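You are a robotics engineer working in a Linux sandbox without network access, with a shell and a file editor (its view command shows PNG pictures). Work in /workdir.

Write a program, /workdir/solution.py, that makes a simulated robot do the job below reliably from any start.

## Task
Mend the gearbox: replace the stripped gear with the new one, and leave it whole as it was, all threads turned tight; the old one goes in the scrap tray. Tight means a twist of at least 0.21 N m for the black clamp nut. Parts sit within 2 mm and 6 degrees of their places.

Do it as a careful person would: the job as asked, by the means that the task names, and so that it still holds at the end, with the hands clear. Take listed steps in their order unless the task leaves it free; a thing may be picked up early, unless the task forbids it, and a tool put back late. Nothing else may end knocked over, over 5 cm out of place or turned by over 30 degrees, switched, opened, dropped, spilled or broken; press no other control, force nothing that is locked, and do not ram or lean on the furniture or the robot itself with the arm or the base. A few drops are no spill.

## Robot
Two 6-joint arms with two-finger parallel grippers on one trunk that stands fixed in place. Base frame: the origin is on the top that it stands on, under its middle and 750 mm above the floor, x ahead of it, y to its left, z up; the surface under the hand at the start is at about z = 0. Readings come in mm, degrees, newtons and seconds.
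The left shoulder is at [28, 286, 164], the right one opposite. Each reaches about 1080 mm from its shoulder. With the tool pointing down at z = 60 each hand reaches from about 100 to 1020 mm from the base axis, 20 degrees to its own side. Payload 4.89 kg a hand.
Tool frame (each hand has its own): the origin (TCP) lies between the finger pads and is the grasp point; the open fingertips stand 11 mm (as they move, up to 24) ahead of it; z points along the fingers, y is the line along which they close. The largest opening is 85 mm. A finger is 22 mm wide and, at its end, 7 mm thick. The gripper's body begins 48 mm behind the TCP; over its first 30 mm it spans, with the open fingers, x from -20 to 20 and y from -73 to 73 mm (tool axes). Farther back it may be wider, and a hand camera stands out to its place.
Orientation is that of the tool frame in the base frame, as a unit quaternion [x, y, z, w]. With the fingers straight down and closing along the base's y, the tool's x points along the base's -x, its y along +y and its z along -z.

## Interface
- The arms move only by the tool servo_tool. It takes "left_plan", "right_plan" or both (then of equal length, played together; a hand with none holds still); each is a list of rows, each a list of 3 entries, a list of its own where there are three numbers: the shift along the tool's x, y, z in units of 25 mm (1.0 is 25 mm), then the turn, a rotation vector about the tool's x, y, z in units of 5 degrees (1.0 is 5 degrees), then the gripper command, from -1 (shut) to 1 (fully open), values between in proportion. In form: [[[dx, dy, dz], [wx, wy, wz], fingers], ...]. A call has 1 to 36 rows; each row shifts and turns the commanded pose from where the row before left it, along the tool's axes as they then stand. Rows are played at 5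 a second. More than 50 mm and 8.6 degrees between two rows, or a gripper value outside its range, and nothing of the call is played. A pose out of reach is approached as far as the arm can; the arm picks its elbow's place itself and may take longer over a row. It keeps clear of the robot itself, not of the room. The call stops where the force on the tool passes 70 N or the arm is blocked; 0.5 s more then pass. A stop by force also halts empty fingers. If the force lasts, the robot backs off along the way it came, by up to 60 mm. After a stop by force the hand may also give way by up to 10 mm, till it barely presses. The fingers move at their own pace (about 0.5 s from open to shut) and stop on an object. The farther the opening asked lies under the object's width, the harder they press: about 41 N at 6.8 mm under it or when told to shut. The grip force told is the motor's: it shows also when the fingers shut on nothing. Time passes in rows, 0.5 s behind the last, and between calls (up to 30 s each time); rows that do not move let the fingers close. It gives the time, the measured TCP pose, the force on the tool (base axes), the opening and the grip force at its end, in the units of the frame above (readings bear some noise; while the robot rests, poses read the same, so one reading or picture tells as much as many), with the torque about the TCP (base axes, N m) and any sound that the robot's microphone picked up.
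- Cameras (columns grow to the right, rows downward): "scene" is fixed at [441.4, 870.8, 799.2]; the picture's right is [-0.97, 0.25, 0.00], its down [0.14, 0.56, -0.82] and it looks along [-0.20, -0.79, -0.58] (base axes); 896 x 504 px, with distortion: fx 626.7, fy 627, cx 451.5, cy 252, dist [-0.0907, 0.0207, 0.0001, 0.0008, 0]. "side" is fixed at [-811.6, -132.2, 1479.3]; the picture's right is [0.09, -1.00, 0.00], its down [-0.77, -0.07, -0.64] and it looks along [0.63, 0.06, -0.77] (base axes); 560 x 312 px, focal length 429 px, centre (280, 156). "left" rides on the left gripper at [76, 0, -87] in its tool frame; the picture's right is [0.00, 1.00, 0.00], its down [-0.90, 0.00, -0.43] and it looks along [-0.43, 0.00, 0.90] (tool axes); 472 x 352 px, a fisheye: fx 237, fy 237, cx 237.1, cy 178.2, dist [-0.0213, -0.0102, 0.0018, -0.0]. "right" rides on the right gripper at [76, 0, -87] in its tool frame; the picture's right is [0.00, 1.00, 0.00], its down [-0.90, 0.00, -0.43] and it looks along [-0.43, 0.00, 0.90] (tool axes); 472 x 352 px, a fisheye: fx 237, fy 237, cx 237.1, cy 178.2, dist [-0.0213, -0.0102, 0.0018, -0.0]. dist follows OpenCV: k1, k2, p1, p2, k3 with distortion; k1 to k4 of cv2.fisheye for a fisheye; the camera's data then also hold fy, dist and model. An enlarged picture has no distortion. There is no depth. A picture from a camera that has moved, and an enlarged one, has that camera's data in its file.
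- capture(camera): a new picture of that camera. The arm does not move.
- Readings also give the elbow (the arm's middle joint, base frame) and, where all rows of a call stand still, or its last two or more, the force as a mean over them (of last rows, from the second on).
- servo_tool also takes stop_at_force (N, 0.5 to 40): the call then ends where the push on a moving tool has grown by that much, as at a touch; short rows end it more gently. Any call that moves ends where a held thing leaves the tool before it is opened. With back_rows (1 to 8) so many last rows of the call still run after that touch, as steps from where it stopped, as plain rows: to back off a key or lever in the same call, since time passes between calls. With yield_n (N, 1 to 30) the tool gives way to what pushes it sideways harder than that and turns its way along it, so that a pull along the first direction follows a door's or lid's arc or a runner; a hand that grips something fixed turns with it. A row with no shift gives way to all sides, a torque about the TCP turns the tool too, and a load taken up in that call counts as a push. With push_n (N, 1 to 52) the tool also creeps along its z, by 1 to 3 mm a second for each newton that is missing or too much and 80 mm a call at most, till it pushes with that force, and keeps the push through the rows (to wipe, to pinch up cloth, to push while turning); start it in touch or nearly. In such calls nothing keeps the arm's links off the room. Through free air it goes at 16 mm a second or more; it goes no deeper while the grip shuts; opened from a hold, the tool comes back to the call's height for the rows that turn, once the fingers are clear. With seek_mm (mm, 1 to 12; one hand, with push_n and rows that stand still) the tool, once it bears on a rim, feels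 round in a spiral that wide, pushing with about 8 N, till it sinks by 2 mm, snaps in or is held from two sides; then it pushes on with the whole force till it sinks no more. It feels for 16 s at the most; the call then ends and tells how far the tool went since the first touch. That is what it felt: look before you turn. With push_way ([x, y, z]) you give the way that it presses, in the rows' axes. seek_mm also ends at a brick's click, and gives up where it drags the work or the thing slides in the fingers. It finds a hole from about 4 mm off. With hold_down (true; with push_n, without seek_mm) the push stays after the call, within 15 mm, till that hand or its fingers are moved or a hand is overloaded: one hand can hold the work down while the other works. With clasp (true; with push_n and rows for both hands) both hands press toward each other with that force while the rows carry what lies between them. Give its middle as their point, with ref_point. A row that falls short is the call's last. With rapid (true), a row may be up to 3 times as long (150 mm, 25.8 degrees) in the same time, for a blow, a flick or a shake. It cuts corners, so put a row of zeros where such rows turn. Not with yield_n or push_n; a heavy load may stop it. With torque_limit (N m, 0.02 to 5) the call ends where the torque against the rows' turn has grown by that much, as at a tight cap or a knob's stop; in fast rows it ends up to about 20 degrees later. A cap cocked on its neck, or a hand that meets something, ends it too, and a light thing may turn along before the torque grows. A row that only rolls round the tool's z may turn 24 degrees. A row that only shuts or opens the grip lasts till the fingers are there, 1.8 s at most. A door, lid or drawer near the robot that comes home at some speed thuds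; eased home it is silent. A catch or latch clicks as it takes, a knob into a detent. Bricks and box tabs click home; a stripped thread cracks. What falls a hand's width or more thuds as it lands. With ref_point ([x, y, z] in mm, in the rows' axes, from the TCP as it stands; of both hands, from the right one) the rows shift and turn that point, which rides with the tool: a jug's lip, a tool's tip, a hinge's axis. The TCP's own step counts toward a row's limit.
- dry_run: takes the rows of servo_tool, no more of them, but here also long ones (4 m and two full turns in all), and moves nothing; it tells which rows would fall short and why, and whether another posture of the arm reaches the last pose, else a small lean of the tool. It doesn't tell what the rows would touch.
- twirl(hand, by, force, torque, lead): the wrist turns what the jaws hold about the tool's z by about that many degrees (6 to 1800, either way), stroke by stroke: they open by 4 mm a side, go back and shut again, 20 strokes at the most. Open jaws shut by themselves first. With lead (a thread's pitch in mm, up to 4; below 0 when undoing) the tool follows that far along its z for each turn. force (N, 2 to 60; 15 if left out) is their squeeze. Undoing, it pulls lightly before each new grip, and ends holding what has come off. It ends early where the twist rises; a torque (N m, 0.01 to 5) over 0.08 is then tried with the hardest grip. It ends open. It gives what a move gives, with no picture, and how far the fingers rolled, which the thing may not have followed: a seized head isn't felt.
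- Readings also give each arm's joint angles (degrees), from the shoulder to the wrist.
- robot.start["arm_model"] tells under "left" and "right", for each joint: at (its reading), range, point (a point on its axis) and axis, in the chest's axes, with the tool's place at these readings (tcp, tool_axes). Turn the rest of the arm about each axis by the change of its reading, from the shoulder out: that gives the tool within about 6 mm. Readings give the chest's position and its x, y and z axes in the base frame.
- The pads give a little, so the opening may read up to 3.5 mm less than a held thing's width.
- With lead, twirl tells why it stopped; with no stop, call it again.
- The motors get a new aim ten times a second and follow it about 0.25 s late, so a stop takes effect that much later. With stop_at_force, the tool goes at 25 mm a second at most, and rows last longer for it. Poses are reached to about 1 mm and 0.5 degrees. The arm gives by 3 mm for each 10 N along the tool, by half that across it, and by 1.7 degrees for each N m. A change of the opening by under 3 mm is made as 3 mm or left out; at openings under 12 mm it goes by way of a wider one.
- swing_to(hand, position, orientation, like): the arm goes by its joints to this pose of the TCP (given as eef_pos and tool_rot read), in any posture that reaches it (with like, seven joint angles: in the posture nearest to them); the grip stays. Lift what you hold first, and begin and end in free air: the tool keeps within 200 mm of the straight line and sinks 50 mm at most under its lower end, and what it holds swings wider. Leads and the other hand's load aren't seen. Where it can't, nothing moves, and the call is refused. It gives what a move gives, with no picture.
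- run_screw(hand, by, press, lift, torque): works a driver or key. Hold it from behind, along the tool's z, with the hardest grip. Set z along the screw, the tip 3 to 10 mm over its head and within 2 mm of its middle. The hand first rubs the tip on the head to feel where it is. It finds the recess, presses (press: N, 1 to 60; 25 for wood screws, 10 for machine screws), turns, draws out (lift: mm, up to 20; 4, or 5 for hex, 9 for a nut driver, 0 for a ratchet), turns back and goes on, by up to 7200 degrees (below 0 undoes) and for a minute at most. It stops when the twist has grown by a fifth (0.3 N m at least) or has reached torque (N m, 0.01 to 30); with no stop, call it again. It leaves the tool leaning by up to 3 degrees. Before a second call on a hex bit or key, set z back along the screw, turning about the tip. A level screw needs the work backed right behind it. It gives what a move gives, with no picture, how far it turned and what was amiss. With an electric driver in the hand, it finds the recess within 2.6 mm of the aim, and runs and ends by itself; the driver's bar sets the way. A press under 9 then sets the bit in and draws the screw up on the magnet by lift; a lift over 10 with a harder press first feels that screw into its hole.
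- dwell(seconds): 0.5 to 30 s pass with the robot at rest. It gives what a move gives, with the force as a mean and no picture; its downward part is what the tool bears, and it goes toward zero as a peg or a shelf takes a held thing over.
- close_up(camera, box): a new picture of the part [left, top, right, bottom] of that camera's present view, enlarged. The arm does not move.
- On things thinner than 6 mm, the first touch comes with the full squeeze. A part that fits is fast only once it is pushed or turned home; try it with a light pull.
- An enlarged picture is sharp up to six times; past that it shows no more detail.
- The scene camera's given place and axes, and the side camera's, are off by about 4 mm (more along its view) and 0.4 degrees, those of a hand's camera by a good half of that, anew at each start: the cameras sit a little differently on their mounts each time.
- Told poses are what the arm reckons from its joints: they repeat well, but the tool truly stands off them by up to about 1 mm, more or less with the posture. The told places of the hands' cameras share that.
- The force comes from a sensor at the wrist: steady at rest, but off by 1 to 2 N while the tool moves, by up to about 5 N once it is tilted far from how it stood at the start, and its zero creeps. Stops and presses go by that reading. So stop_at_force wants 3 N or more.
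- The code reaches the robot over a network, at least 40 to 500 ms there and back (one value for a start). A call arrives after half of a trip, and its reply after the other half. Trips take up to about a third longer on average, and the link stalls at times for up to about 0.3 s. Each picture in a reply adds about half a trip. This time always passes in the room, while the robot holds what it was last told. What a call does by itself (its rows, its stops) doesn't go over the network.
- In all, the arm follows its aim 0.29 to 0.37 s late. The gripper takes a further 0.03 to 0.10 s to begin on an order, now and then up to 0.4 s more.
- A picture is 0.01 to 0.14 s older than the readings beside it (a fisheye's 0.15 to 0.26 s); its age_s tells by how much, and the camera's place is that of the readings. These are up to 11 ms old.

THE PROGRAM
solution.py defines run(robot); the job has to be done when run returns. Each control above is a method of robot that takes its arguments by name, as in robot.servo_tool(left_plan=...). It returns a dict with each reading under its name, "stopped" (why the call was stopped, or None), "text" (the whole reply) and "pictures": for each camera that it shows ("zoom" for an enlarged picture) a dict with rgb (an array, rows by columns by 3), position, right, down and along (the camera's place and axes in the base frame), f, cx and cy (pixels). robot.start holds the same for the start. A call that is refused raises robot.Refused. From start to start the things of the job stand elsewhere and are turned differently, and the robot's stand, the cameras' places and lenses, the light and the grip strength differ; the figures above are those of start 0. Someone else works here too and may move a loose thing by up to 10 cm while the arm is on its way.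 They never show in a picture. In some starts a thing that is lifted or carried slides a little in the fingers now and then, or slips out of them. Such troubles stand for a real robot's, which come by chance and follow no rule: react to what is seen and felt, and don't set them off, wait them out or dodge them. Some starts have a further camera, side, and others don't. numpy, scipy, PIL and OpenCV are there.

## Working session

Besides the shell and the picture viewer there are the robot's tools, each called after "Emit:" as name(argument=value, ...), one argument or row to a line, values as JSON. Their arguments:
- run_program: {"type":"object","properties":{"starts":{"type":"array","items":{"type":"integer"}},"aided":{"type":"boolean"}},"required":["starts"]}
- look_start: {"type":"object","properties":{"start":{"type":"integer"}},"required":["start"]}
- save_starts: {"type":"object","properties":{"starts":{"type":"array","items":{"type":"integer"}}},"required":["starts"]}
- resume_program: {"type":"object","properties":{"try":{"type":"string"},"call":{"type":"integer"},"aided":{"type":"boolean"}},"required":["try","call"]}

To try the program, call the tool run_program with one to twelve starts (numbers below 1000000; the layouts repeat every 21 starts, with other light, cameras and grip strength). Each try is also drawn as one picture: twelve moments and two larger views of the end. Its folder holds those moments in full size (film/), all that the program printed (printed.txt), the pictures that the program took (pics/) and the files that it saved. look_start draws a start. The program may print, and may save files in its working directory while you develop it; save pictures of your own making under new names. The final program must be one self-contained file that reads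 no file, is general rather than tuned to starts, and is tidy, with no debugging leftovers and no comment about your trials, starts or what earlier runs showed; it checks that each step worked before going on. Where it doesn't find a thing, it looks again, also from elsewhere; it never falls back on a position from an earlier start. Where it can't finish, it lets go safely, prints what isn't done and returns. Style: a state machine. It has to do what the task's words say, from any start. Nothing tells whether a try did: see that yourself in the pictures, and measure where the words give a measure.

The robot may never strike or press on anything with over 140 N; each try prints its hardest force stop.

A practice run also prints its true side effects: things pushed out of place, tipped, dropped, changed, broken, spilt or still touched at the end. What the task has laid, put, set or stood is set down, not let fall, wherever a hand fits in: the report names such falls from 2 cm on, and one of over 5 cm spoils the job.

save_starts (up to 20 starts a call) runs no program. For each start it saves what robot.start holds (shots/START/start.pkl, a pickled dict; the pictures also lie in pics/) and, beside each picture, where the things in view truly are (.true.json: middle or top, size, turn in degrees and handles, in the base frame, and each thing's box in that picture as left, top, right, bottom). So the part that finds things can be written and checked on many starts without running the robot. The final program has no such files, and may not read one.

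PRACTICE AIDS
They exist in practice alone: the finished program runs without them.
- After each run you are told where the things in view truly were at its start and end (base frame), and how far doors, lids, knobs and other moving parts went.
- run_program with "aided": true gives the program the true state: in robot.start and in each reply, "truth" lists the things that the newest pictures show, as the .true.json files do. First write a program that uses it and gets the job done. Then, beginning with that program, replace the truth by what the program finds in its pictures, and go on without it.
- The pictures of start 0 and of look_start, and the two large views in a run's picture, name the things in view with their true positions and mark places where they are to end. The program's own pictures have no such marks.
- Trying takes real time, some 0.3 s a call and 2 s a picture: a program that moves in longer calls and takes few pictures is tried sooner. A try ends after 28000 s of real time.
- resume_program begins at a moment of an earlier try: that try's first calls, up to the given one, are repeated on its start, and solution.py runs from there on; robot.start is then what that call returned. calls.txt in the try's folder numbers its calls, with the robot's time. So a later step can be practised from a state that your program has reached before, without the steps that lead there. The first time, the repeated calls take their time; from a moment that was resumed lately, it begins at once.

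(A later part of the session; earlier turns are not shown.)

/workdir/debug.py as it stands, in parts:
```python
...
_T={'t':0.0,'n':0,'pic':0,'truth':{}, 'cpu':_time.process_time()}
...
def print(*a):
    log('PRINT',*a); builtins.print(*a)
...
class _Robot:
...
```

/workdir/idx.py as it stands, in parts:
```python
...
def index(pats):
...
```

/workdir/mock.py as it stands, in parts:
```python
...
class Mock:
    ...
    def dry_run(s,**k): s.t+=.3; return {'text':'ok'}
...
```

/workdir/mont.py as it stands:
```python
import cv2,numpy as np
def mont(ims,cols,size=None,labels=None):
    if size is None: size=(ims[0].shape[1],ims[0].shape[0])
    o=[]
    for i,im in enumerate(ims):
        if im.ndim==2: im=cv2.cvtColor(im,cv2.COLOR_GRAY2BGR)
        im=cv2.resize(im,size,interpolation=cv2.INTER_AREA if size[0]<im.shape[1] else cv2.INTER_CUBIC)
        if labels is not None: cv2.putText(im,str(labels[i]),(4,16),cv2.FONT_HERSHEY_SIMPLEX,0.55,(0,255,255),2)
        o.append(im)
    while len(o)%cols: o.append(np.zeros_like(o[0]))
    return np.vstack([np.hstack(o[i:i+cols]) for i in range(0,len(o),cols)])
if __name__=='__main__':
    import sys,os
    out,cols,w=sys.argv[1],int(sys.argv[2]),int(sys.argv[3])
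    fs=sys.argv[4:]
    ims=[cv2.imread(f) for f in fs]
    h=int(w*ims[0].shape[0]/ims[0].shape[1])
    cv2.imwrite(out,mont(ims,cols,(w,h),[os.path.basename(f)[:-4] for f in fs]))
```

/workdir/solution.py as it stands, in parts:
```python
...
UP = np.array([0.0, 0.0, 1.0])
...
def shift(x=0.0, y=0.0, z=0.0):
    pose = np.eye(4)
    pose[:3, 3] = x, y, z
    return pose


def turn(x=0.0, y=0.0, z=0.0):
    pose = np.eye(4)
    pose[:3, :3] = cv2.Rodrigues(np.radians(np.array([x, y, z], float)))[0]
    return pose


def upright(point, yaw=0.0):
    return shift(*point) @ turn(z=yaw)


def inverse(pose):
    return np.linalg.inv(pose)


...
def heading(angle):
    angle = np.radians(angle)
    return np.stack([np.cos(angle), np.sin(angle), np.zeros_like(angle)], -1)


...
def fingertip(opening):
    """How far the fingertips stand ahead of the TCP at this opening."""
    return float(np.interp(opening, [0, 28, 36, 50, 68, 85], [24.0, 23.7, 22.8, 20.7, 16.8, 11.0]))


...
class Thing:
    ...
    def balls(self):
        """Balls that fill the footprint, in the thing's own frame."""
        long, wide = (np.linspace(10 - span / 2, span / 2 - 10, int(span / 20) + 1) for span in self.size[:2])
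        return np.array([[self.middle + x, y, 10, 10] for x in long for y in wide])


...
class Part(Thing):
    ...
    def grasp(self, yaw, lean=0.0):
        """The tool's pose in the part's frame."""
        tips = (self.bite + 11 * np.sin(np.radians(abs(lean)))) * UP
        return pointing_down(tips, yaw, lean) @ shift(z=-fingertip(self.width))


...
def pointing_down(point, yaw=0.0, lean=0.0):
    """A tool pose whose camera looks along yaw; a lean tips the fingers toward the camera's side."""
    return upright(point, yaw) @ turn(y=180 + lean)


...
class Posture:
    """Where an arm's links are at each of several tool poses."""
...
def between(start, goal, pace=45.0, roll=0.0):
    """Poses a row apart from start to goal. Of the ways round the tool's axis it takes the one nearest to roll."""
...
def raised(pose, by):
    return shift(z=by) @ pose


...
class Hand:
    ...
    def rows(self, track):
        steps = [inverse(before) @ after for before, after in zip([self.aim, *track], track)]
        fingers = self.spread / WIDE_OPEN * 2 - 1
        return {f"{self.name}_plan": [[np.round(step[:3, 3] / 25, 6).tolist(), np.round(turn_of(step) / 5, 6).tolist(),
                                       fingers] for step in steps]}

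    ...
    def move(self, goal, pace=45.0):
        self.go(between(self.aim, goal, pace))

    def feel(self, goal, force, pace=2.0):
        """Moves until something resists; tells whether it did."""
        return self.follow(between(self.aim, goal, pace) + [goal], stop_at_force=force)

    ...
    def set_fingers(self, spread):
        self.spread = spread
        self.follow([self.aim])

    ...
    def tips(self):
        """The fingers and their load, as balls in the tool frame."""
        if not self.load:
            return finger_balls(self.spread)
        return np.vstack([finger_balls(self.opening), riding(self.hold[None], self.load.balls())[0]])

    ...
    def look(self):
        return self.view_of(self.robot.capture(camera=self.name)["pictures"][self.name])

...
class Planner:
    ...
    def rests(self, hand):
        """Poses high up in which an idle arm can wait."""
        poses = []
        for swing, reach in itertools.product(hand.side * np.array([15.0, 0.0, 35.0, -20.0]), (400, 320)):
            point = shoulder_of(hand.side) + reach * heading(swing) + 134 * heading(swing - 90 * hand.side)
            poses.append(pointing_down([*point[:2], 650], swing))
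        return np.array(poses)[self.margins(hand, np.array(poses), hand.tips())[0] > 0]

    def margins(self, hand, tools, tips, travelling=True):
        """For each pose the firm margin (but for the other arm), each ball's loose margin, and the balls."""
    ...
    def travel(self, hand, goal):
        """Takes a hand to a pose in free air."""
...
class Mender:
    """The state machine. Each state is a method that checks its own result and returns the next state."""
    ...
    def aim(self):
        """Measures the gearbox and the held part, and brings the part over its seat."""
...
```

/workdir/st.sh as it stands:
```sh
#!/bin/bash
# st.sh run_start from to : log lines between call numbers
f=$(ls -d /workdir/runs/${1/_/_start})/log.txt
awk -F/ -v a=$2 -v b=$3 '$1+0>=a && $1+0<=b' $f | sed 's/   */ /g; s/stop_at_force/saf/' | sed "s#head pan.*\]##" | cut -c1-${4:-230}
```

```bash
cd /workdir && grep LANDED runs/016_*/log.txt | cut -c1-220; cat inject.py; cat x3.py; cat dev.py; cat sv2.py; cat idx.py; cat mock.py
```

```text
runs/016_start16/log.txt:108/205 LANDED clamp nut {'name': 'black clamp nut', 'centre': [271.0, -137.0, 13.0], 'size': [30.0, 30.0, 26.0], 'yaw': -152.0, 'tilt': 180, 'foot_top_z': [0.0, 26.0]}
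runs/016_start16/log.txt:140/249 LANDED cover {'name': 'clear gearbox cover', 'centre': [124.0, -23.0, 12.0], 'size': [156.0, 92.0, 16.0], 'yaw': -65.0, 'tilt': 5, 'foot_top_z': [0.0, 23.0]}
runs/016_start16/log.txt:170/290 LANDED output gear {'name': 'orange output gear', 'centre': [260.0, -116.0, 17.0], 'size': [75.0, 75.0, 33.0], 'yaw': 105.0, 'tilt': 178, 'foot_top_z': [-1.0, 35.0]}
runs/016_start16/log.txt:200/326 LANDED stripped gear {'name': 'stripped gear', 'centre': [176.0, 44.0, 70.0], 'size': [59.0, 59.0, 20.0], 'yaw': -73.0, 'tilt': 142, 'foot_top_z': [39.0, 102.0]}
runs/016_start16/log.txt:243/383 LANDED new gear {'name': 'new gear', 'centre': [238.0, 278.0, 19.0], 'size': [59.0, 59.0, 20.0], 'yaw': -96.0, 'tilt': 9, 'foot_top_z': [2.0, 35.0]}
runs/016_start17/log.txt:104/185 LANDED clamp nut {'name': 'black clamp nut', 'centre': [563.0, 103.0, 13.0], 'size': [30.0, 30.0, 26.0], 'yaw': 109.0, 'tilt': 180, 'foot_top_z': [0.0, 26.0]}
runs/016_start17/log.txt:129/216 LANDED cover {'name': 'clear gearbox cover', 'centre': [475.0, 190.0, 84.0], 'size': [156.0, 92.0, 16.0], 'yaw': 79.0, 'tilt': 0, 'foot_top_z': [76.0, 92.0]}
runs/016_start18/log.txt:129/240 LANDED clamp nut {'name': 'black clamp nut', 'centre': [203.0, 2.0, 93.0], 'size': [30.0, 30.0, 26.0], 'yaw': -41.0, 'tilt': 0, 'foot_top_z': [80.0, 106.0]}
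runs/016_start18/log.txt:172/305 LANDED new gear {'name': 'new gear', 'centre': [236.0, 214.0, 14.0], 'size': [59.0, 59.0, 20.0], 'yaw': -68.0, 'tilt': 0, 'foot_top_z': [4.0, 25.0]}
runs/016_start19/log.txt:102/189 LANDED clamp nut {'name': 'black clamp nut', 'centre': [201.0, 18.0, 99.0], 'size': [30.0, 30.0, 26.0], 'yaw': -24.0, 'tilt': 0, 'foot_top_z': [86.0, 112.0]}
runs/016_start19/log.txt:130/227 LANDED new gear {'name': 'new gear', 'centre': [206.0, 230.0, 14.0], 'size': [59.0, 59.0, 20.0], 'yaw': -107.0, 'tilt': 0, 'foot_top_z': [4.0, 25.0]}
runs/016_start20/log.txt:124/242 LANDED clamp nut {'name': 'black clamp nut', 'centre': [252.0, 36.0, 99.0], 'size': [30.0, 30.0, 26.0], 'yaw': 67.0, 'tilt': 0, 'foot_top_z': [86.0, 112.0]}
runs/016_start20/log.txt:156/294 LANDED new gear {'name': 'new gear', 'centre': [213.0, 240.0, 14.0], 'size': [59.0, 59.0, 20.0], 'yaw': -70.0, 'tilt': 0, 'foot_top_z': [4.0, 25.0]}
runs/016_start22/log.txt:104/241 LANDED clamp nut {'name': 'black clamp nut', 'centre': [206.0, 69.0, 99.0], 'size': [30.0, 30.0, 26.0], 'yaw': -20.0, 'tilt': 0, 'foot_top_z': [86.0, 112.0]}
runs/016_start22/log.txt:130/286 LANDED new gear {'name': 'new gear', 'centre': [208.0, 313.0, 14.0], 'size': [59.0, 59.0, 20.0], 'yaw': -89.0, 'tilt': 0, 'foot_top_z': [4.0, 25.0]}
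runs/016_start24/log.txt:141/236 LANDED clamp nut {'name': 'black clamp nut', 'centre': [151.0, -58.0, 99.0], 'size': [30.0, 30.0, 26.0], 'yaw': 40.0, 'tilt': 0, 'foot_top_z': [86.0, 112.0]}
runs/016_start24/log.txt:182/285 LANDED new gear {'name': 'new gear', 'centre': [210.0, 208.0, 14.0], 'size': [59.0, 59.0, 20.0], 'yaw': -134.0, 'tilt': 0, 'foot_top_z': [4.0, 25.0]}
runs/016_start25/log.txt:123/224 LANDED clamp nut {'name': 'black clamp nut', 'centre': [165.0, 33.0, 99.0], 'size': [30.0, 30.0, 26.0], 'yaw': 32.0, 'tilt': 0, 'foot_top_z': [86.0, 112.0]}
runs/016_start25/log.txt:165/285 LANDED new gear {'name': 'new gear', 'centre': [294.0, 293.0, 14.0], 'size': [59.0, 59.0, 20.0], 'yaw': -86.0, 'tilt': 0, 'foot_top_z': [4.0, 25.0]}
runs/016_start26/log.txt:102/189 LANDED clamp nut {'name': 'black clamp nut', 'centre': [197.0, -23.0, 99.0], 'size': [30.0, 30.0, 26.0], 'yaw': -101.0, 'tilt': 0, 'foot_top_z': [86.0, 112.0]}
runs/016_start26/log.txt:147/250 LANDED new gear {'name': 'new gear', 'centre': [216.0, 178.0, 14.0], 'size': [59.0, 59.0, 20.0], 'yaw': -89.0, 'tilt': 0, 'foot_top_z': [4.0, 25.0]}
runs/016_start27/log.txt:129/268 LANDED clamp nut {'name': 'black clamp nut', 'centre': [144.0, 26.0, 99.0], 'size': [30.0, 30.0, 26.0], 'yaw': -8.0, 'tilt': 0, 'foot_top_z': [86.0, 112.0]}
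runs/016_start27/log.txt:168/332 LANDED new gear {'name': 'new gear', 'centre': [239.0, 251.0, 14.0], 'size': [59.0, 59.0, 20.0], 'yaw': -94.0, 'tilt': 0, 'foot_top_z': [4.0, 25.0]}
runs/016_start28/log.txt:133/237 LANDED clamp nut {'name': 'black clamp nut', 'centre': [175.0, -137.0, 99.0], 'size': [30.0, 30.0, 26.0], 'yaw': 49.0, 'tilt': 0, 'foot_top_z': [86.0, 112.0]}
runs/016_start28/log.txt:168/295 LANDED new gear {'name': 'new gear', 'centre': [216.0, 190.0, 14.0], 'size': [59.0, 59.0, 20.0], 'yaw': -105.0, 'tilt': 0, 'foot_top_z': [4.0, 25.0]}
runs/016_start33/log.txt:175/276 LANDED clamp nut {'name': 'black clamp nut', 'centre': [216.0, 434.0, 99.0], 'size': [30.0, 30.0, 26.0], 'yaw': 115.0, 'tilt': 0, 'foot_top_z': [86.0, 112.0]}
runs/016_start33/log.txt:219/333 LANDED cover {'name': 'clear gearbox cover', 'centre': [215.0, 449.0, 84.0], 'size': [156.0, 92.0, 16.0], 'yaw': 98.0, 'tilt': 0, 'foot_top_z': [76.0, 92.0]}

# fault injection: open the fingers for a moment after a carried distance
_INJ={'at':None,'gone':0.0}
_follow=Hand.follow
def _follow2(h,track,**k):
    if not h.load or h.spread!=SHUT or _INJ['at'] is None or _T['state'] in('unscrew','tighten','run_down','take') or 'push_n' in k: return _follow(h,track,**k)
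    d=_INJ['gone']+np.cumsum([length(b[:3,3]-a[:3,3]) for a,b in zip([h.aim,*track],track)])
    if d[-1]<_INJ['at']:
        _INJ['gone']=d[-1]; return _follow(h,track,**k)
    i=int(np.argmax(d>=_INJ['at'])); _INJ['at']=None
    if i>30: _follow(h,track[:i-20],**k); track=track[i-20:]; i=20
    i=max(i-1,0); tr=(track+track[-1:]*3)[:i+3]; rows=h.rows(tr)
    for r in list(rows.values())[0][i:]: r[2]=(h.opening+7)/42.5-1
    o=h.robot.servo_tool(**rows,**k); h.read(o); h.aim=h.tool
    log('INJECTED DROP',h.load.name,_ps(tr[i+1]@h.hold))
    return _follow(h,[h.aim])
Hand.follow=_follow2

def _lift(m):
    if not hasattr(m,'rng'): m.rng=np.random.default_rng(int(abs(m.hands[0].robot.start['left_eef_pos'][0])*10))
    _INJ['at']=m.rng.uniform(25,190); _INJ['gone']=0
_wrap(Mender,'lift',before=_lift)
_rec=Mender.recover
def recover(m):
    hand,part=m.hand,m.part
    if not (hand.load and hand.opening<0.5*hand.load.width): return _rec(m)
    _T['state']='dropped'; hand.load=None; part.place='lost'; p=hand.aim[:3,3]*[1,1,0]+30*UP
    hand.set_fingers(WIDE_OPEN); hand.move(raised(hovering(hand.aim),40))
    for v in m.eyes.vantages(p,240,30):
        v.look_at(p,170); t=_T['truth'].get(_N.get(part.name,part.name))
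        if t: v.look_at(np.array(t['centre']),part.size[0]/2+20)
        else: v.look()
    log('LANDED',part.name,t)
    if not t or m.bench.case.level_distance(np.array(t['centre']))<10:
        if part is m.bench.new: return None
        m.part=m.bench.new; m.goal='table'; return m.approach
    if part is m.bench.new: return None
    if part is m.bench.old: m.part=m.bench.new; m.goal='table'; return m.approach
    return m.choose
Mender.recover=recover
import glob,pickle,sys,os,time
for _f in sorted(glob.glob('/workdir/src/*.py')): exec(compile(open(_f).read(),_f,'exec'))
from mont import mont
np.set_printoptions(suppress=True,linewidth=200,precision=2)
def load(f,err=np.eye(4),h=None):
    P=pickle.load(open(f,'rb')); st=P['state']
    h=h or min(('left','right'),key=lambda h:np.linalg.norm(np.array(st[h+'_eef_pos'])-P['position']))
    T=shift(*st[h+'_eef_pos']); T[:3,:3]=Rotation.from_quat(st[h+'_tool_rot']).as_matrix()
    v=View(P,err,T,st[h+'_opening']); v.hand=h; v.truth={t['name']:t for t in P.get('truth') or []}; return v
def draw(v,items,k=2,crop=None):
    im=cv2.resize(np.ascontiguousarray((255*(v.rgb[...,::-1]/255.)**0.7).astype(np.uint8)),None,fx=k,fy=k,interpolation=cv2.INTER_CUBIC)
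    for o,pose in items:
        X=carried(pose,o[:,:3]); s=v.sees(X)
        for u,ok in zip(v.project(X),s):
            if np.abs(u).max()<3000: cv2.circle(im,tuple((((u+.5)*k-.5)*16).astype(int).tolist()),14,(0,255,0) if ok else (0,0,255),-1,cv2.LINE_AA,4)
    return im
def ps(T): return '(%.2f %.2f %.2f) yaw %.2f tilt %.2f'%(*T[:3,3],yaw_of(T),tilt_of(T))
def loadv(f):
    d=pickle.load(open(f,'rb')); v=View(d['data'],d['err'],d['tool'],d['opening']); v.d=d; v.truth=d['truth']; return v
BALLS=['foot']*3+['sh']*4+['up']*11+['el']*3+['fore']*10+['w1']*4+['w2']*4+['w3']*4+['body']*3+['cam']*2+['kn']*5+['f']*8+['load']*99
def why(pl,hand,goal,most=24):
    print('from',ps(hand.aim),hand.posture().roll,'to',ps(goal),hand.posture(goal).roll)
    other=pl.other(hand).body()
    for track in itertools.islice(pl.ways(hand,goal),most):
        fine=np.array([hand.aim]+[pose for a, b in zip([hand.aim, *track], track) for pose in between(a, b, 16)])
        firm,loose,balls=pl.margins(hand,fine,hand.tips()); P=Posture(hand.side,fine)
        sh=np.minimum(12, loose[[0, -1]].min(0) - 3) - loose; i,j=np.unravel_index(sh.argmax(),sh.shape)
        print(len(track),'z%d'%fine[:,2,3].max(),'firm %.0f (%.0f %.0f) slack %.0f mast %.0f other %.0f short %.0f'%(firm.min(),firm[0],firm[-1],P.slack.min(),gap(balls,MAST).min(),gap(balls,other).min(),sh.max()),BALLS[j+18],balls[i,j+18,:3].round())
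from dev import *
# sv2.py out cols width run:id,id ... with model overlay
def bench_of(v):
    b=Bench()
    for t in [b.case,b.scrap,b.spares]+b.parts:
        t.pose,pl=v.d['things'][t.name]
        if pl: t.place=pl
    return b
def getv(r,i): return loadv(glob.glob('runs/'+r.replace('_','_start'))[0]+'/v%03d.pkl'%int(i))
if __name__=='__main__':
  ims=[];L=[]
  for a in sys.argv[4:]:
    r,ids=a.split(':')
    for i in ids.split(','):
        v=getv(r,i); b=bench_of(v); v.screens=b.screens()
        it=[(t.outline,t.pose) for t in [b.case]+b.parts if t.pose is not None and getattr(t,'place','')!='hand']
        im=draw(v,it if not os.environ.get('NO') else [],2)
        if im.shape[0]!=im.shape[1]: im=cv2.copyMakeBorder(im,0,im.shape[1]-im.shape[0],0,0,0)
        ims.append(im); L.append(f'{r}:{i} {v.d["state"]}')
  w=int(sys.argv[3]); cv2.imwrite(sys.argv[1],mont(ims,int(sys.argv[2]),(w,w),L))
from dev import *
from sv2 import bench_of,getv
def index(pats):
    out=[]
    for d in sorted(sum([glob.glob(f'runs/{p}*') for p in pats],[])):
        c=d+'/index.pkl'
        if not os.path.exists(c):
            L=[]
            for f in sorted(glob.glob(d+'/v*.pkl')):
                x=pickle.load(open(f,'rb')); x['f']=f; x['shape']=x['data']['rgb'].shape; x['focal']=x['data']['f']; del x['data']; L.append(x)
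            for a,b in zip(L,L[1:]+[L[-1]] if L else []): a['after']=b['things']; a['hold_after']=b['hold']
            pickle.dump(L,open(c,'wb'))
        out+=pickle.load(open(c,'rb'))
    return out
"""kinematic mock: perception replaced by truth; checks planning in all layouts"""
import sys,os
from dev import *
from truth import truth,start
import json
def full_truth(s):
    T={}
    for k in (s%21,s%21+21):
        if k<40: T.update(truth(k))
    for f in glob.glob(f'/workdir/runs/008_start{s%21}/sv*.pkl'): T.update(load(f).truth)
    for f in glob.glob(f'/workdir/overviews/{s%21}/*.pkl'): T.update(loadv(f).truth)
    T.setdefault('gearbox leaflet',dict(centre=[-170,600,133],yaw=70))
    return T
class Mock:
    class Refused(Exception): pass
    def __init__(s,n):
        s.start=start(n); s.T=full_truth(n); s.t=0; s.n=0; s.pose={}; s.op={}; s.minleaf=1e9; s.mins={}
        for h in ('left','right'):
            T=shift(*s.start[h+'_eef_pos']); T[:3,:3]=Rotation.from_quat(s.start[h+'_tool_rot']).as_matrix(); s.pose[h]=T; s.op[h]=85
        s.thread=2100; s.on=True
        L=s.T['gearbox leaflet']; s.leaf=upright([*L['centre'][:2],0],L['yaw'])
        if carried(inverse(s.leaf),s.T['gearbox case']['centre'])[1]>0: s.leaf=s.leaf@turn(z=180)
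        s.leafpts=carried(s.leaf,[[x,-96+t*140,t*265] for x in np.linspace(-210,210,30) for t in np.linspace(0,1,22)])
    def dry_run(s,**k): s.t+=.3; return {'text':'ok'}
    def servo_tool(s,**k):
        h='left' if 'left_plan' in k else 'right'; rows=k[h+'_plan']; assert 1<=len(rows)<=36; stop=None; m=s.m
        hand=[x for x in m.hands if x.name==h][0]; tw=0
        for d,w,g in rows:
            assert length(np.array(d))*25<=50 and (length(np.array(w))*5<=8.6 or (abs(w[2])*5<=24 and abs(w[0])+abs(w[1])<1e-5)),(d,w); assert -1<=g<=1
            new=s.pose[h]@shift(*np.array(d)*25)@turn(*np.array(w)*5)
            s.op[h]=max((g+1)*42.5,m.part.width if m.part and hand is m.hand else 0); s.t+=.2
            if hand.load is m.bench.nut and g==-1 and s.on:
                s.thread+=w[2]*5; tw=max(0,s.thread-2090)*.013
                if 'torque_limit' in k and tw>.12: stop='torque'
                if 'stop_at_force' in k and d[2]<0:
                    if s.thread>0: stop="row's line"; break
                    s.on=False
            if hand.load and 'stop_at_force' in k and new[2,3]<s.pose[h][2,3]:
                isn=hand.load is m.bench.nut and m.goal=='case'
                if (new@hand.hold)[2,3]<m.target[2,3]+6*isn-1:
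                    if isn: s.on=True; s.thread=1
                    stop="row's line"; break
            s.pose[h]=new
            P=Posture(hand.side,new[None]); B=np.hstack([P.whole,riding(new[None],hand.tips())])
            o=m.planner.other(hand)
            for n,v in (('leaf',gap(B,np.c_[s.leafpts,np.zeros(len(s.leafpts))])[0]),('other',gap(B,o.body())[0]),('own',gap(P.end,P.root)[0]),('mast',gap(B,MAST)[0]),('slack',P.slack[0])): s.mins[n]=min(s.mins.get(n,1e9),round(v))
            if stop: break
        s.t+=.8; s.n+=1
        o={'stopped':stop,'text':'','time':s.t}
        for h in s.pose: o.update({h+'_eef_pos':s.pose[h][:3,3],h+'_tool_rot':Rotation.from_matrix(s.pose[h][:3,:3]).as_quat(),h+'_opening':s.op[h],h+'_wrist_force':[0,0,0],h+'_wrist_torque':[0,0,tw],h+'_finger_force':33})
        return o
def go(n,verbose=False):
    r=Mock(n); m=r.m=Mender(r); T=r.T; b=m.bench; E=m.eyes
    P=lambda k,z=0,c='centre':upright([*T[k][c][:2],z],T[k]['yaw'])
    def overlook(hand):
        if getattr(r,'done',0): return
        r.done=1; fs=glob.glob(f'/workdir/overviews/{n%21}/*.pkl')
        if fs:
            for f in fs: m.room.add(loadv(f))
        else:
            R=m.room; loc=carried(inverse(r.leaf),R.floor); occ=(abs(loc[...,0])<215)&(abs(loc[...,1])<100)
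            occ|=(R.floor[...,0]>(330 if n%21==12 else 620))
            R.seen_free[:]=R.seen_free|~occ[...,None]
            for s in (1,-1,0): R.seen_free[length(R.floor-[60*abs(s),420*s,0])<85,0]=False
    E.overlook=overlook
    globals()['red_tray']=sys.modules['dev'].red_tray=lambda *a:P('gears scrap',0,'top')
    E.guesses=lambda t:[P('gearbox case') if t is b.case else P('new gear')]
    def find(t,g,tries=3):
        for hand in E.vantages(g[:3,3]+t.size[2]/2*UP): E.note(t,g); return True
    E.find=find
    def cal(h,t): m.planner.roll_range(h,h.aim); h.calibrated=True; r.t+=12; return True
    E.calibrate=cal
    for k in dir(E):
        if k.startswith('sight') or k.startswith('confirm'): setattr(E,k,lambda *a,**k:True)
    for h in m.hands: h.look=lambda:None
    tv=m.planner.travel
    def travel(h,g):
        try: tv(h,g)
        except Trouble:
            if os.environ.get('WHY'): why(m.planner,h,g); sys.exit()
            raise
    m.planner.travel=travel
    out=[]; rel=m.release
    def release():
        out.append('%s:%s%s>%s'%(m.part.name[:3],m.hand.name[0],'%.0f'%(180-tilt_of(m.hand.aim)) if tilt_of(m.hand.aim)<175 else '',m.goal[0] if m.goal!='table' else '(%d,%d)'%tuple(m.target[:2,3]))); return rel()
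    m.release=release
    t=time.time(); m.run()
    print(n,'OK' if m.tight else 'FAIL','t%.0f n%d cpu%.0f'%(r.t,r.n,time.time()-t),T['gearbox case']['centre'][:2],r.mins,' '.join(out),flush=True)
if __name__=='__main__':
    for n in map(int,sys.argv[1:]): go(n)
```

```bash
cd /workdir && grep -n "left the tool" runs/01[25]_*/log.txt | cut -c1-250; grep -h PRINT runs/016_*/log.txt | cut -c1-200; ls runs/016_start16 | head -80
```

```text
runs/015_start8/log.txt:381:241/491     l 6  (449.7 219.8 121.3) q10 F (-0.1 -0.6 -0.2) T-0.01 op 0.0 30.7 head pan, tilt: [-13.2, 64.0] stopped in row 4 (left hand): the held thing left the tool; the commanded pose is now the measured one
runs/015_start9/log.txt:200:140/232     l 12  (261.0 93.0 152.0) q-128 F (-0.1 0.3 -0.4) T-0.01 op 0.0 29.8 stopped in row 5 (left hand): the held thing left the tool; the commanded pose is now the measured one
90/180 PRINT set_down: the clamp nut slipped out of the fingers
122/225 PRINT set_down: the cover slipped out of the fingers
152/268 PRINT set_down: the output gear slipped out of the fingers
184/310 PRINT set_down: the stripped gear slipped out of the fingers
225/361 PRINT set_down: the new gear slipped out of the fingers
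86/164 PRINT set_down: the clamp nut slipped out of the fingers
115/201 PRINT lift: the cover slipped out of the fingers
131/219 PRINT approach: the left arm was stopped on its way
137/226 PRINT take: the fingers met something above the output gear
144/234 PRINT take: the fingers met something above the output gear
151/243 PRINT take: the fingers met something above the output gear
111/216 PRINT set_down: the clamp nut slipped out of the fingers
154/282 PRINT set_down: the new gear slipped out of the fingers
84/165 PRINT set_down: the clamp nut slipped out of the fingers
114/208 PRINT lift: the new gear slipped out of the fingers
104/205 PRINT set_down: the clamp nut slipped out of the fingers
138/270 PRINT set_down: the new gear slipped out of the fingers
86/207 PRINT set_down: the clamp nut slipped out of the fingers
116/265 PRINT lift: the new gear slipped out of the fingers
121/212 PRINT set_down: the clamp nut slipped out of the fingers
166/271 PRINT set_down: the new gear slipped out of the fingers
105/197 PRINT set_down: the clamp nut slipped out of the fingers
151/268 PRINT set_down: the new gear slipped out of the fingers
84/164 PRINT set_down: the clamp nut slipped out of the fingers
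129/228 PRINT set_down: the new gear slipped out of the fingers
111/234 PRINT set_down: the clamp nut slipped out of the fingers
152/307 PRINT lift: the new gear slipped out of the fingers
117/219 PRINT set_down: the clamp nut slipped out of the fingers
148/265 PRINT set_down: the new gear slipped out of the fingers
159/258 PRINT set_down: the clamp nut slipped out of the fingers
184/278 PRINT approach: the right arm has no free way
201/305 PRINT set_down: the cover slipped out of the fingers
226/335 PRINT approach: the right arm has no free way
234/347 PRINT take: the fingers met something above the output gear
243/358 PRINT take: the fingers met something above the output gear
calls.txt
film
film.png
log.txt
pics
printed.txt
solution.py
v001.pkl
v002.pkl
v003.pkl
v004.pkl
v005.pkl
v006.pkl
v007.pkl
v008.pkl
v009.pkl
v010.pkl
v011.pkl
v012.pkl
v013.pkl
v014.pkl
v015.pkl
v016.pkl
v017.pkl
v018.pkl
v019.pkl
v020.pkl
v021.pkl
v022.pkl
v023.pkl
v024.pkl
v025.pkl
v026.pkl
v027.pkl
v028.pkl
v029.pkl
v030.pkl
v031.pkl
v032.pkl
v033.pkl
v034.pkl
v035.pkl
v036.pkl
v037.pkl
v038.pkl
v039.pkl
v040.pkl
v041.pkl
v042.pkl
v043.pkl
v044.pkl
v045.pkl
v046.pkl
v047.pkl
v048.pkl
v049.pkl
v050.pkl
v051.pkl
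v052.pkl
v053.pkl
v054.pkl
v055.pkl
v056.pkl
```

```bash
cd /workdir && ./st.sh 015_8 232 243 170; echo; ./st.sh 015_9 132 141 170; for n in 16 18 19 20; do mkdir -p overviews/$n; cp runs/016_start$n/v00[1-6].pkl overviews/$n/; done; ls overviews/0
```

```text
232/475 loc v48 n1010 share 0.38 (206.5 -179.2 0.0) y-88.9 t0.0 d (-0.1 0.2 0.0) 1.1
232/475 loc v48 n96 share 0.48 (206.4 -123.0 54.2) y-85.2 t0.0 d (1.0 0.2 0.0) 3.6
232/475 loc v48 n354 share 0.39 (206.3 -163.1 54.3) y-2.8 t0.0 d (0.1 0.1 0.0) -4.0
232/475 loc v48 n375 share 0.52 (207.0 -211.3 65.0) y-88.5 t0.0 d (-0.1 -0.1 0.0) 0.3
232/475 sight_case True (206.6 -179.2 0.0) y-89.2 t0.0 err (-0.4 0.8 -0.0) y1 truetilt 0
233/475 loc v49 n375 share 0.84 (206.9 -211.2 65.0) y-88.5 t0.0 d (-0.1 0.0 0.0) 0.4
233/475 sight output gear True (206.9 -211.2 65.0) y-88.5 t0.0 err (-0.1 0.8 -0.5) y-1 truetilt 0
233/475 STATE approach cover case left cpu66
235/480 l 13 (449.2 219.3 151.9) q10 F (-0.2 -0.6 0.0) T-0.01 op 85.1 0.1 
236/480 loc v50 n293 share 0.57 (449.4 219.9 0.0) y-59.5 t0.0 d (0.3 0.1 0.0) -0.1
236/480 sight cover True (449.4 219.9 0.0) y-59.5 t0.0 err (-0.8 0.5 0.0) y0 truetilt 0
236/480 STATE take cover case left cpu67
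237/484 l 5 (449.3 220.3 45.9) q10 F (0.1 -0.4 -0.1) T0.00 op 50.4 0.0 
238/484 loc v51 n293 share 0.57 (449.7 220.0 0.0) y-59.5 t0.0 d (0.3 0.1 0.0) 0.0
238/484 sight cover True (449.7 220.0 0.0) y-59.5 t0.0 err (-0.6 0.6 0.0) y0 truetilt 0
238/484 settle (-0.36 0.25 -0.60) (-0.11 -0.12 0.00)
239/487 l 5 {'saf': 6} (449.5 220.4 28.4) q10 F (0.0 -0.4 0.1) T0.00 op 50.4 0.1 
240/489 l 1 (449.5 220.3 28.7) q10 F (0.1 -0.1 -0.2) T0.00 op 37.6 37.8 
240/489 STATE lift cover case left cpu68
241/491 l 6 (449.7 219.8 121.3) q10 F (-0.1 -0.6 -0.2) T-0.01 op 0.0 30.7  stopped in row 4 (left hand): the held thing left the tool; the commanded pose is now the measu
241/491 PRINT lift: the cover slipped out of the fingers
241/491 STATE recover cover case left cpu68
242/494 l 8 {'saf': 10} (449.3 219.8 152.1) q10 F (0.4 0.0 -0.2) T-0.01 op 0.0 30.0 
242/494 PRINT recover: the cover slipped out of the fingers
242/494 STATE recover cover case left cpu68
243/495 l 1 (449.3 219.8 152.0) q10 F (0.4 -0.1 -0.4) T-0.02 op 85.1 0.1 

132/219 l 18 (136.9 -35.2 152.7) q-116 F (0.5 0.1 -0.5) T-0.02 op 85.1 0.0
133/219 loc v18 n1303 share 0.67 (135.5 2.1 0.0) y-89.2 t0.0 d (-2.2 5.4 0.0) 0.9
133/219 loc v18 n96 share 0.99 (134.8 57.8 54.2) y-89.3 t0.0 d (0.1 -0.3 0.0) 0.0
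133/219 loc v18 n354 share 0.78 (135.3 18.0 54.3) y-89.3 t0.0 d (-0.0 -0.1 0.0) -0.0
133/219 loc v18 n375 share 0.98 (135.9 -29.7 65.0) y-89.2 t0.0 d (-0.1 0.2 0.0) 0.0
133/219 sight_case True (135.5 2.0 0.0) y-89.2 t0.0 err (-0.5 0.0 0.0) y-0 truetilt 0
134/219 loc v19 n293 share 0.73 (136.1 -30.2 76.0) y-89.6 t0.0 d (0.2 -0.2 0.0) -0.4
134/219 sight cover True (136.1 -30.2 76.0) y-89.6 t0.0 err (-0.1 -0.2 0.0) y-1 truetilt 0
134/219 STATE take cover table left cpu38
135/222 l 2 (135.6 -30.2 122.7) q-116 F (-0.1 0.1 0.5) T0.01 op 50.3 0.0
135/222 settle (-0.52 -0.01 0.20) (-0.11 -0.11 -0.21)
136/224 l 5 {'saf': 6} (136.3 -29.9 104.8) q-116 F (0.4 0.5 -0.3) T0.01 op 50.3 0.0
137/226 l 1 (136.3 -29.9 105.0) q-116 F (0.2 0.2 -0.4) T0.00 op 38.1 40.7
137/226 STATE lift cover table left cpu38
138/229 l 11 {'saf': 5} (135.8 -29.8 152.7) q-116 F (0.2 -0.2 -1.6) T-0.03 op 38.1 40.9
138/229 STATE set_down cover table left cpu38
140/232 l 12 (261.0 93.0 152.0) q-128 F (-0.1 0.3 -0.4) T-0.01 op 0.0 29.8 stopped in row 5 (left hand): the held thing left the tool; the commanded pose is now the measu
140/232 PRINT set_down: the cover slipped out of the fingers
140/232 STATE recover cover table left cpu40
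141/234 l 1 (260.8 93.0 152.0) q-128 F (0.3 0.5 -0.5) T-0.02 op 85.1 0.0
v001.pkl
v002.pkl
v003.pkl
v004.pkl
v005.pkl
v006.pkl
```

```bash
cd /workdir && python3 - <<'E'
from idx import *
for x in index(['016_start16','016_start17','016_start33']):
    if x['state']=='dropped': print(x['f'],x['part'],x['shape'],round(x['focal']))
E
```

```text
runs/016_start16/v016.pkl clamp nut (472, 472, 3) 386
runs/016_start16/v017.pkl clamp nut (472, 472, 3) 1587
runs/016_start16/v018.pkl clamp nut (472, 472, 3) 386
runs/016_start16/v019.pkl clamp nut (472, 472, 3) 1465
runs/016_start16/v020.pkl clamp nut (472, 472, 3) 386
runs/016_start16/v021.pkl clamp nut (472, 472, 3) 1761
runs/016_start16/v024.pkl cover (472, 472, 3) 385
runs/016_start16/v025.pkl cover (472, 472, 3) 748
runs/016_start16/v026.pkl cover (472, 472, 3) 386
runs/016_start16/v027.pkl cover (472, 472, 3) 931
runs/016_start16/v028.pkl cover (472, 472, 3) 386
runs/016_start16/v029.pkl cover (472, 472, 3) 553
runs/016_start16/v032.pkl output gear (472, 472, 3) 386
runs/016_start16/v033.pkl output gear (472, 472, 3) 1250
runs/016_start16/v034.pkl output gear (472, 472, 3) 385
runs/016_start16/v035.pkl output gear (472, 472, 3) 1435
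runs/016_start16/v036.pkl output gear (472, 472, 3) 385
runs/016_start16/v037.pkl output gear (472, 472, 3) 1315
runs/016_start16/v040.pkl stripped gear (472, 472, 3) 385
runs/016_start16/v041.pkl stripped gear (472, 472, 3) 924
runs/016_start16/v042.pkl stripped gear (472, 472, 3) 386
runs/016_start16/v043.pkl stripped gear (472, 472, 3) 1739
runs/016_start16/v044.pkl stripped gear (472, 472, 3) 386
runs/016_start16/v045.pkl stripped gear (472, 472, 3) 1425
runs/016_start16/v051.pkl new gear (472, 472, 3) 386
runs/016_start16/v052.pkl new gear (472, 472, 3) 1686
runs/016_start16/v053.pkl new gear (472, 472, 3) 385
runs/016_start16/v054.pkl new gear (472, 472, 3) 1504
runs/016_start16/v055.pkl new gear (472, 472, 3) 386
runs/016_start16/v056.pkl new gear (472, 472, 3) 1587
runs/016_start17/v016.pkl clamp nut (472, 472, 3) 385
runs/016_start17/v017.pkl clamp nut (472, 472, 3) 1761
runs/016_start17/v018.pkl clamp nut (472, 472, 3) 385
runs/016_start17/v019.pkl clamp nut (472, 472, 3) 1529
runs/016_start17/v020.pkl clamp nut (472, 472, 3) 385
runs/016_start17/v021.pkl clamp nut (472, 472, 3) 1364
runs/016_start17/v024.pkl cover (472, 472, 3) 386
runs/016_start17/v025.pkl cover (472, 472, 3) 612
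runs/016_start17/v026.pkl cover (472, 472, 3) 386
runs/016_start17/v027.pkl cover (472, 472, 3) 612
runs/016_start17/v028.pkl cover (472, 472, 3) 386
runs/016_start17/v029.pkl cover (472, 472, 3) 721
runs/016_start33/v016.pkl clamp nut (472, 472, 3) 386
runs/016_start33/v017.pkl clamp nut (472, 472, 3) 1753
runs/016_start33/v018.pkl clamp nut (472, 472, 3) 386
runs/016_start33/v019.pkl clamp nut (472, 472, 3) 1724
runs/016_start33/v020.pkl clamp nut (472, 472, 3) 386
runs/016_start33/v021.pkl clamp nut (472, 472, 3) 1504
runs/016_start33/v024.pkl cover (472, 472, 3) 387
runs/016_start33/v025.pkl cover (472, 472, 3) 800
runs/016_start33/v026.pkl cover (472, 472, 3) 386
runs/016_start33/v027.pkl cover (472, 472, 3) 627
runs/016_start33/v028.pkl cover (472, 472, 3) 386
runs/016_start33/v029.pkl cover (472, 472, 3) 566
```

```bash
cd /workdir && NO=1 python3 sv2.py v/a.jpg 4 400 016_16:16,17,24,25,32,33,40,41,51,52 016_17:16,17
```

```text
(no output)
```

View /workdir/v/a.jpg

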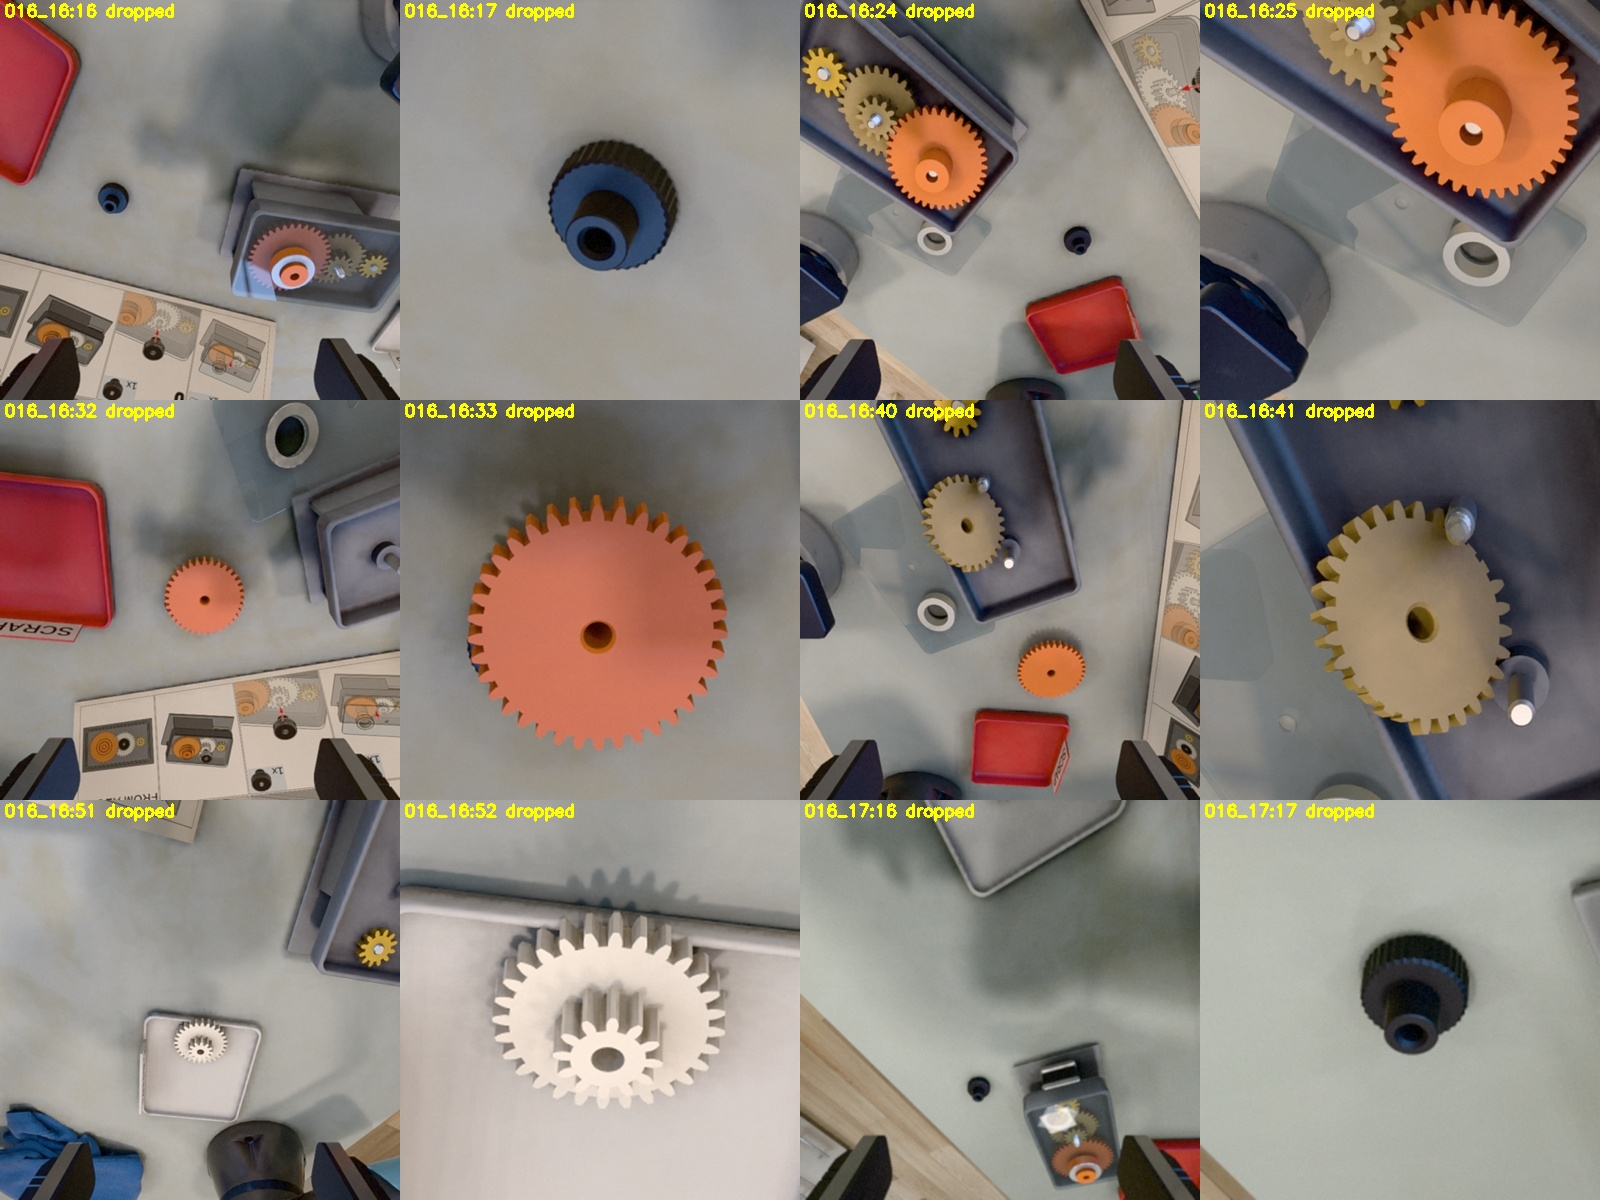

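```bash
cd /workdir && cat > x4.py <<'E'

def run(robot):
    m=_T['m']=Mender(_Robot(robot)); A,B=m.hands; P=m.planner
    m.room.gaps=lambda balls: np.full(balls.shape[:-1],100.)
    for h in m.hands: h.move(raised(h.aim,max(420-h.aim[2,3],0)))
    for h in m.hands: P.travel(h,P.rests(h)[0])
    nut=m.bench.nut; ga=turn(x=180)@pointing_down(-11*UP)@shift(z=-fingertip(16))
    opts=[]
    for x,y,b,r,yaw in itertools.product((200,280,360),(-80,0,80),range(0,360,15),range(0,360,45),(90,270)):
        M=upright([x,y,400],b)@turn(y=90)@turn(z=r); opts.append((M@ga,M@nut.grasp(yaw)))
    opts=np.array(opts); sc=[]
    for h,t in ((A,opts[:,0]),(B,opts[:,1]),(B,opts[:,1]@shift(z=-80))):
        p=Posture(h.side,t); sing=np.abs((t[:,:3,2]*heading(p.swing)).sum(1))
        sc+=[P.margins(h,t,h.tips())[0],200*(sing-.4)]
    sc=np.min(sc,0); i=sc.argmax(); print((sc>0).sum(),len(sc),sc[i],opts[i,0,:3,2:].round(2).T)
    a,b=opts[i]
    A.spread=16; B.spread=42
    P.travel(A,a); P.travel(B,b@shift(z=-80))
    B.look(); A.look()
    print(robot.dry_run(**B.rows(between(B.aim,b,10)))['text'][:600])
    print(B.feel(b,6,5),(inverse(b)@B.tool)[:3,3].round(1),B.force)
    B.set_fingers(30); robot.capture(camera='scene'); A.set_fingers(28); A.move(A.aim@shift(z=-80))
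    for h in m.hands: P.travel(h,P.rests(h)[0])
E
cat src/*.py debug.py x4.py > solution.py
```

```text
(no output)
```

Emit:
run_program(
  starts=[1],
  aided=true,
)

```text
start 1: the program ran to its end; ended at 38 s after 22 calls; force stops 0; side effects: none; picture: runs/017_start1/film.png
truly, at the start (base frame, mm): gearbox case middle [199.0, 56.0, 45.0], turned -116.0 degrees; brass pinion middle [224.0, 106.0, 59.0], turned -116.0 degrees; new gear middle [206.0, 311.0, 14.0], turned -89.0 degrees; orange output gear middle [185.0, 27.0, 82.0], turned -116.0 degrees; clear gearbox cover middle [199.0, 56.0, 84.0], turned -116.0 degrees; black clamp nut middle [206.0, 70.0, 93.0], turned -116.0 degrees; stripped gear middle [206.0, 70.0, 64.0], turned -116.0 degrees; gears scrap top [230.0, -295.0, 4.0], turned -64.0 degrees; gearbox leaflet middle [435.0, 66.0, 133.0], turned -91.0 degrees; blue t-shirt middle [311.0, 572.0, 28.0], its own corners (two of the hem, then the upper outer ends) [[252.0, 520.0, 2.0], [290.0, 608.0, 1.0], [369.0, 508.0, 1.0], [327.0, 525.0, 37.0]], the middle of its top edge [335.0, 535.0, 29.0], 22% lying open
truly, at the end (base frame, mm): gearbox case middle [199.0, 56.0, 45.0], turned -116.0 degrees; brass pinion middle [224.0, 106.0, 59.0], turned -116.0 degrees; new gear middle [206.0, 311.0, 14.0], turned -89.0 degrees; orange output gear middle [185.0, 27.0, 82.0], turned -116.0 degrees; clear gearbox cover middle [199.0, 56.0, 84.0], turned -116.0 degrees; black clamp nut middle [206.0, 70.0, 93.0], turned -116.0 degrees; stripped gear middle [206.0, 70.0, 64.0], turned -116.0 degrees; gears scrap top [230.0, -295.0, 4.0], turned -64.0 degrees
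612 3456 80.13010581951652 [[  0.87  -0.5    0.  ]
 [348.89 -73.59 400.  ]]
every row is in reach
False [-0.3  0.4 -0. ] [-1.2  0.8  1.6]
```

```bash
cd /workdir && cut -c1-150 runs/017_start1/log.txt; ls runs/017_start1/pics; python3 mont.py v/a.jpg 3 520 runs/017_start1/pics/*[1-9]*_*.png
```

```text
1/2     l 5  (548.1 461.0 419.8) q-21 F (0.1 -0.3 -0.4) T-0.01 op 85.3 0.1
2/4     r 5  (557.3 -63.5 419.8) q23 F (0.2 -0.2 -0.6) T0.00 op 85.3 0.0
4/6     l 7  (480.9 394.4 649.7) q-0 F (0.0 -0.3 0.1) T0.00 op 85.3 0.1
6/10     r 11  (481.1 -394.3 649.8) q-0 F (-0.1 0.5 -0.5) T0.00 op 85.3 0.0
6/10 PRINT 612 3456 80.13010581951652 [[  0.87  -0.5    0.  ]
 [348.89 -73.59 400.  ]]
8/16     l 14  (348.9 -73.1 399.7) q0 F (2.0 0.4 2.2) T-0.17 op 15.5 0.1
10/20     r 18  (463.3 -139.2 400.0) q90 F (-2.0 0.9 2.1) T-0.04 op 42.0 0.1
12/20 PRINT every row is in reach
13/26     r 17 {'stop_at_force': 6} (393.2 -99.5 399.6) q90 F (-1.2 0.8 1.6) T0.00 op 42.0 0.0
13/26 PRINT False [-0.3  0.4 -0. ] [-1.2  0.8  1.6]
14/27     r 1  (393.2 -99.5 399.6) q90 F (-1.5 0.7 1.5) T-0.03 op 30.0 0.1
15/28     l 1  (348.8 -73.1 399.7) q0 F (2.1 0.2 2.2) T-0.16 op 27.6 0.0
16/30     l 3  (279.6 -33.4 399.5) q0 F (2.5 -0.3 1.7) T-0.16 op 27.6 0.0
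18/34     l 14  (481.0 394.3 650.0) q0 F (-0.3 -0.5 0.0) T0.01 op 27.6 0.0
20/38     r 18  (481.3 -394.4 650.0) q-0 F (0.0 0.3 -0.2) T-0.01 op 30.0 0.0
000_left.json
000_left.png
000_right.json
000_right.png
000_scene.json
000_scene.png
000_side.json
000_side.png
014_right.json
014_right.png
015_left.json
015_left.png
020_scene.json
020_scene.png
```

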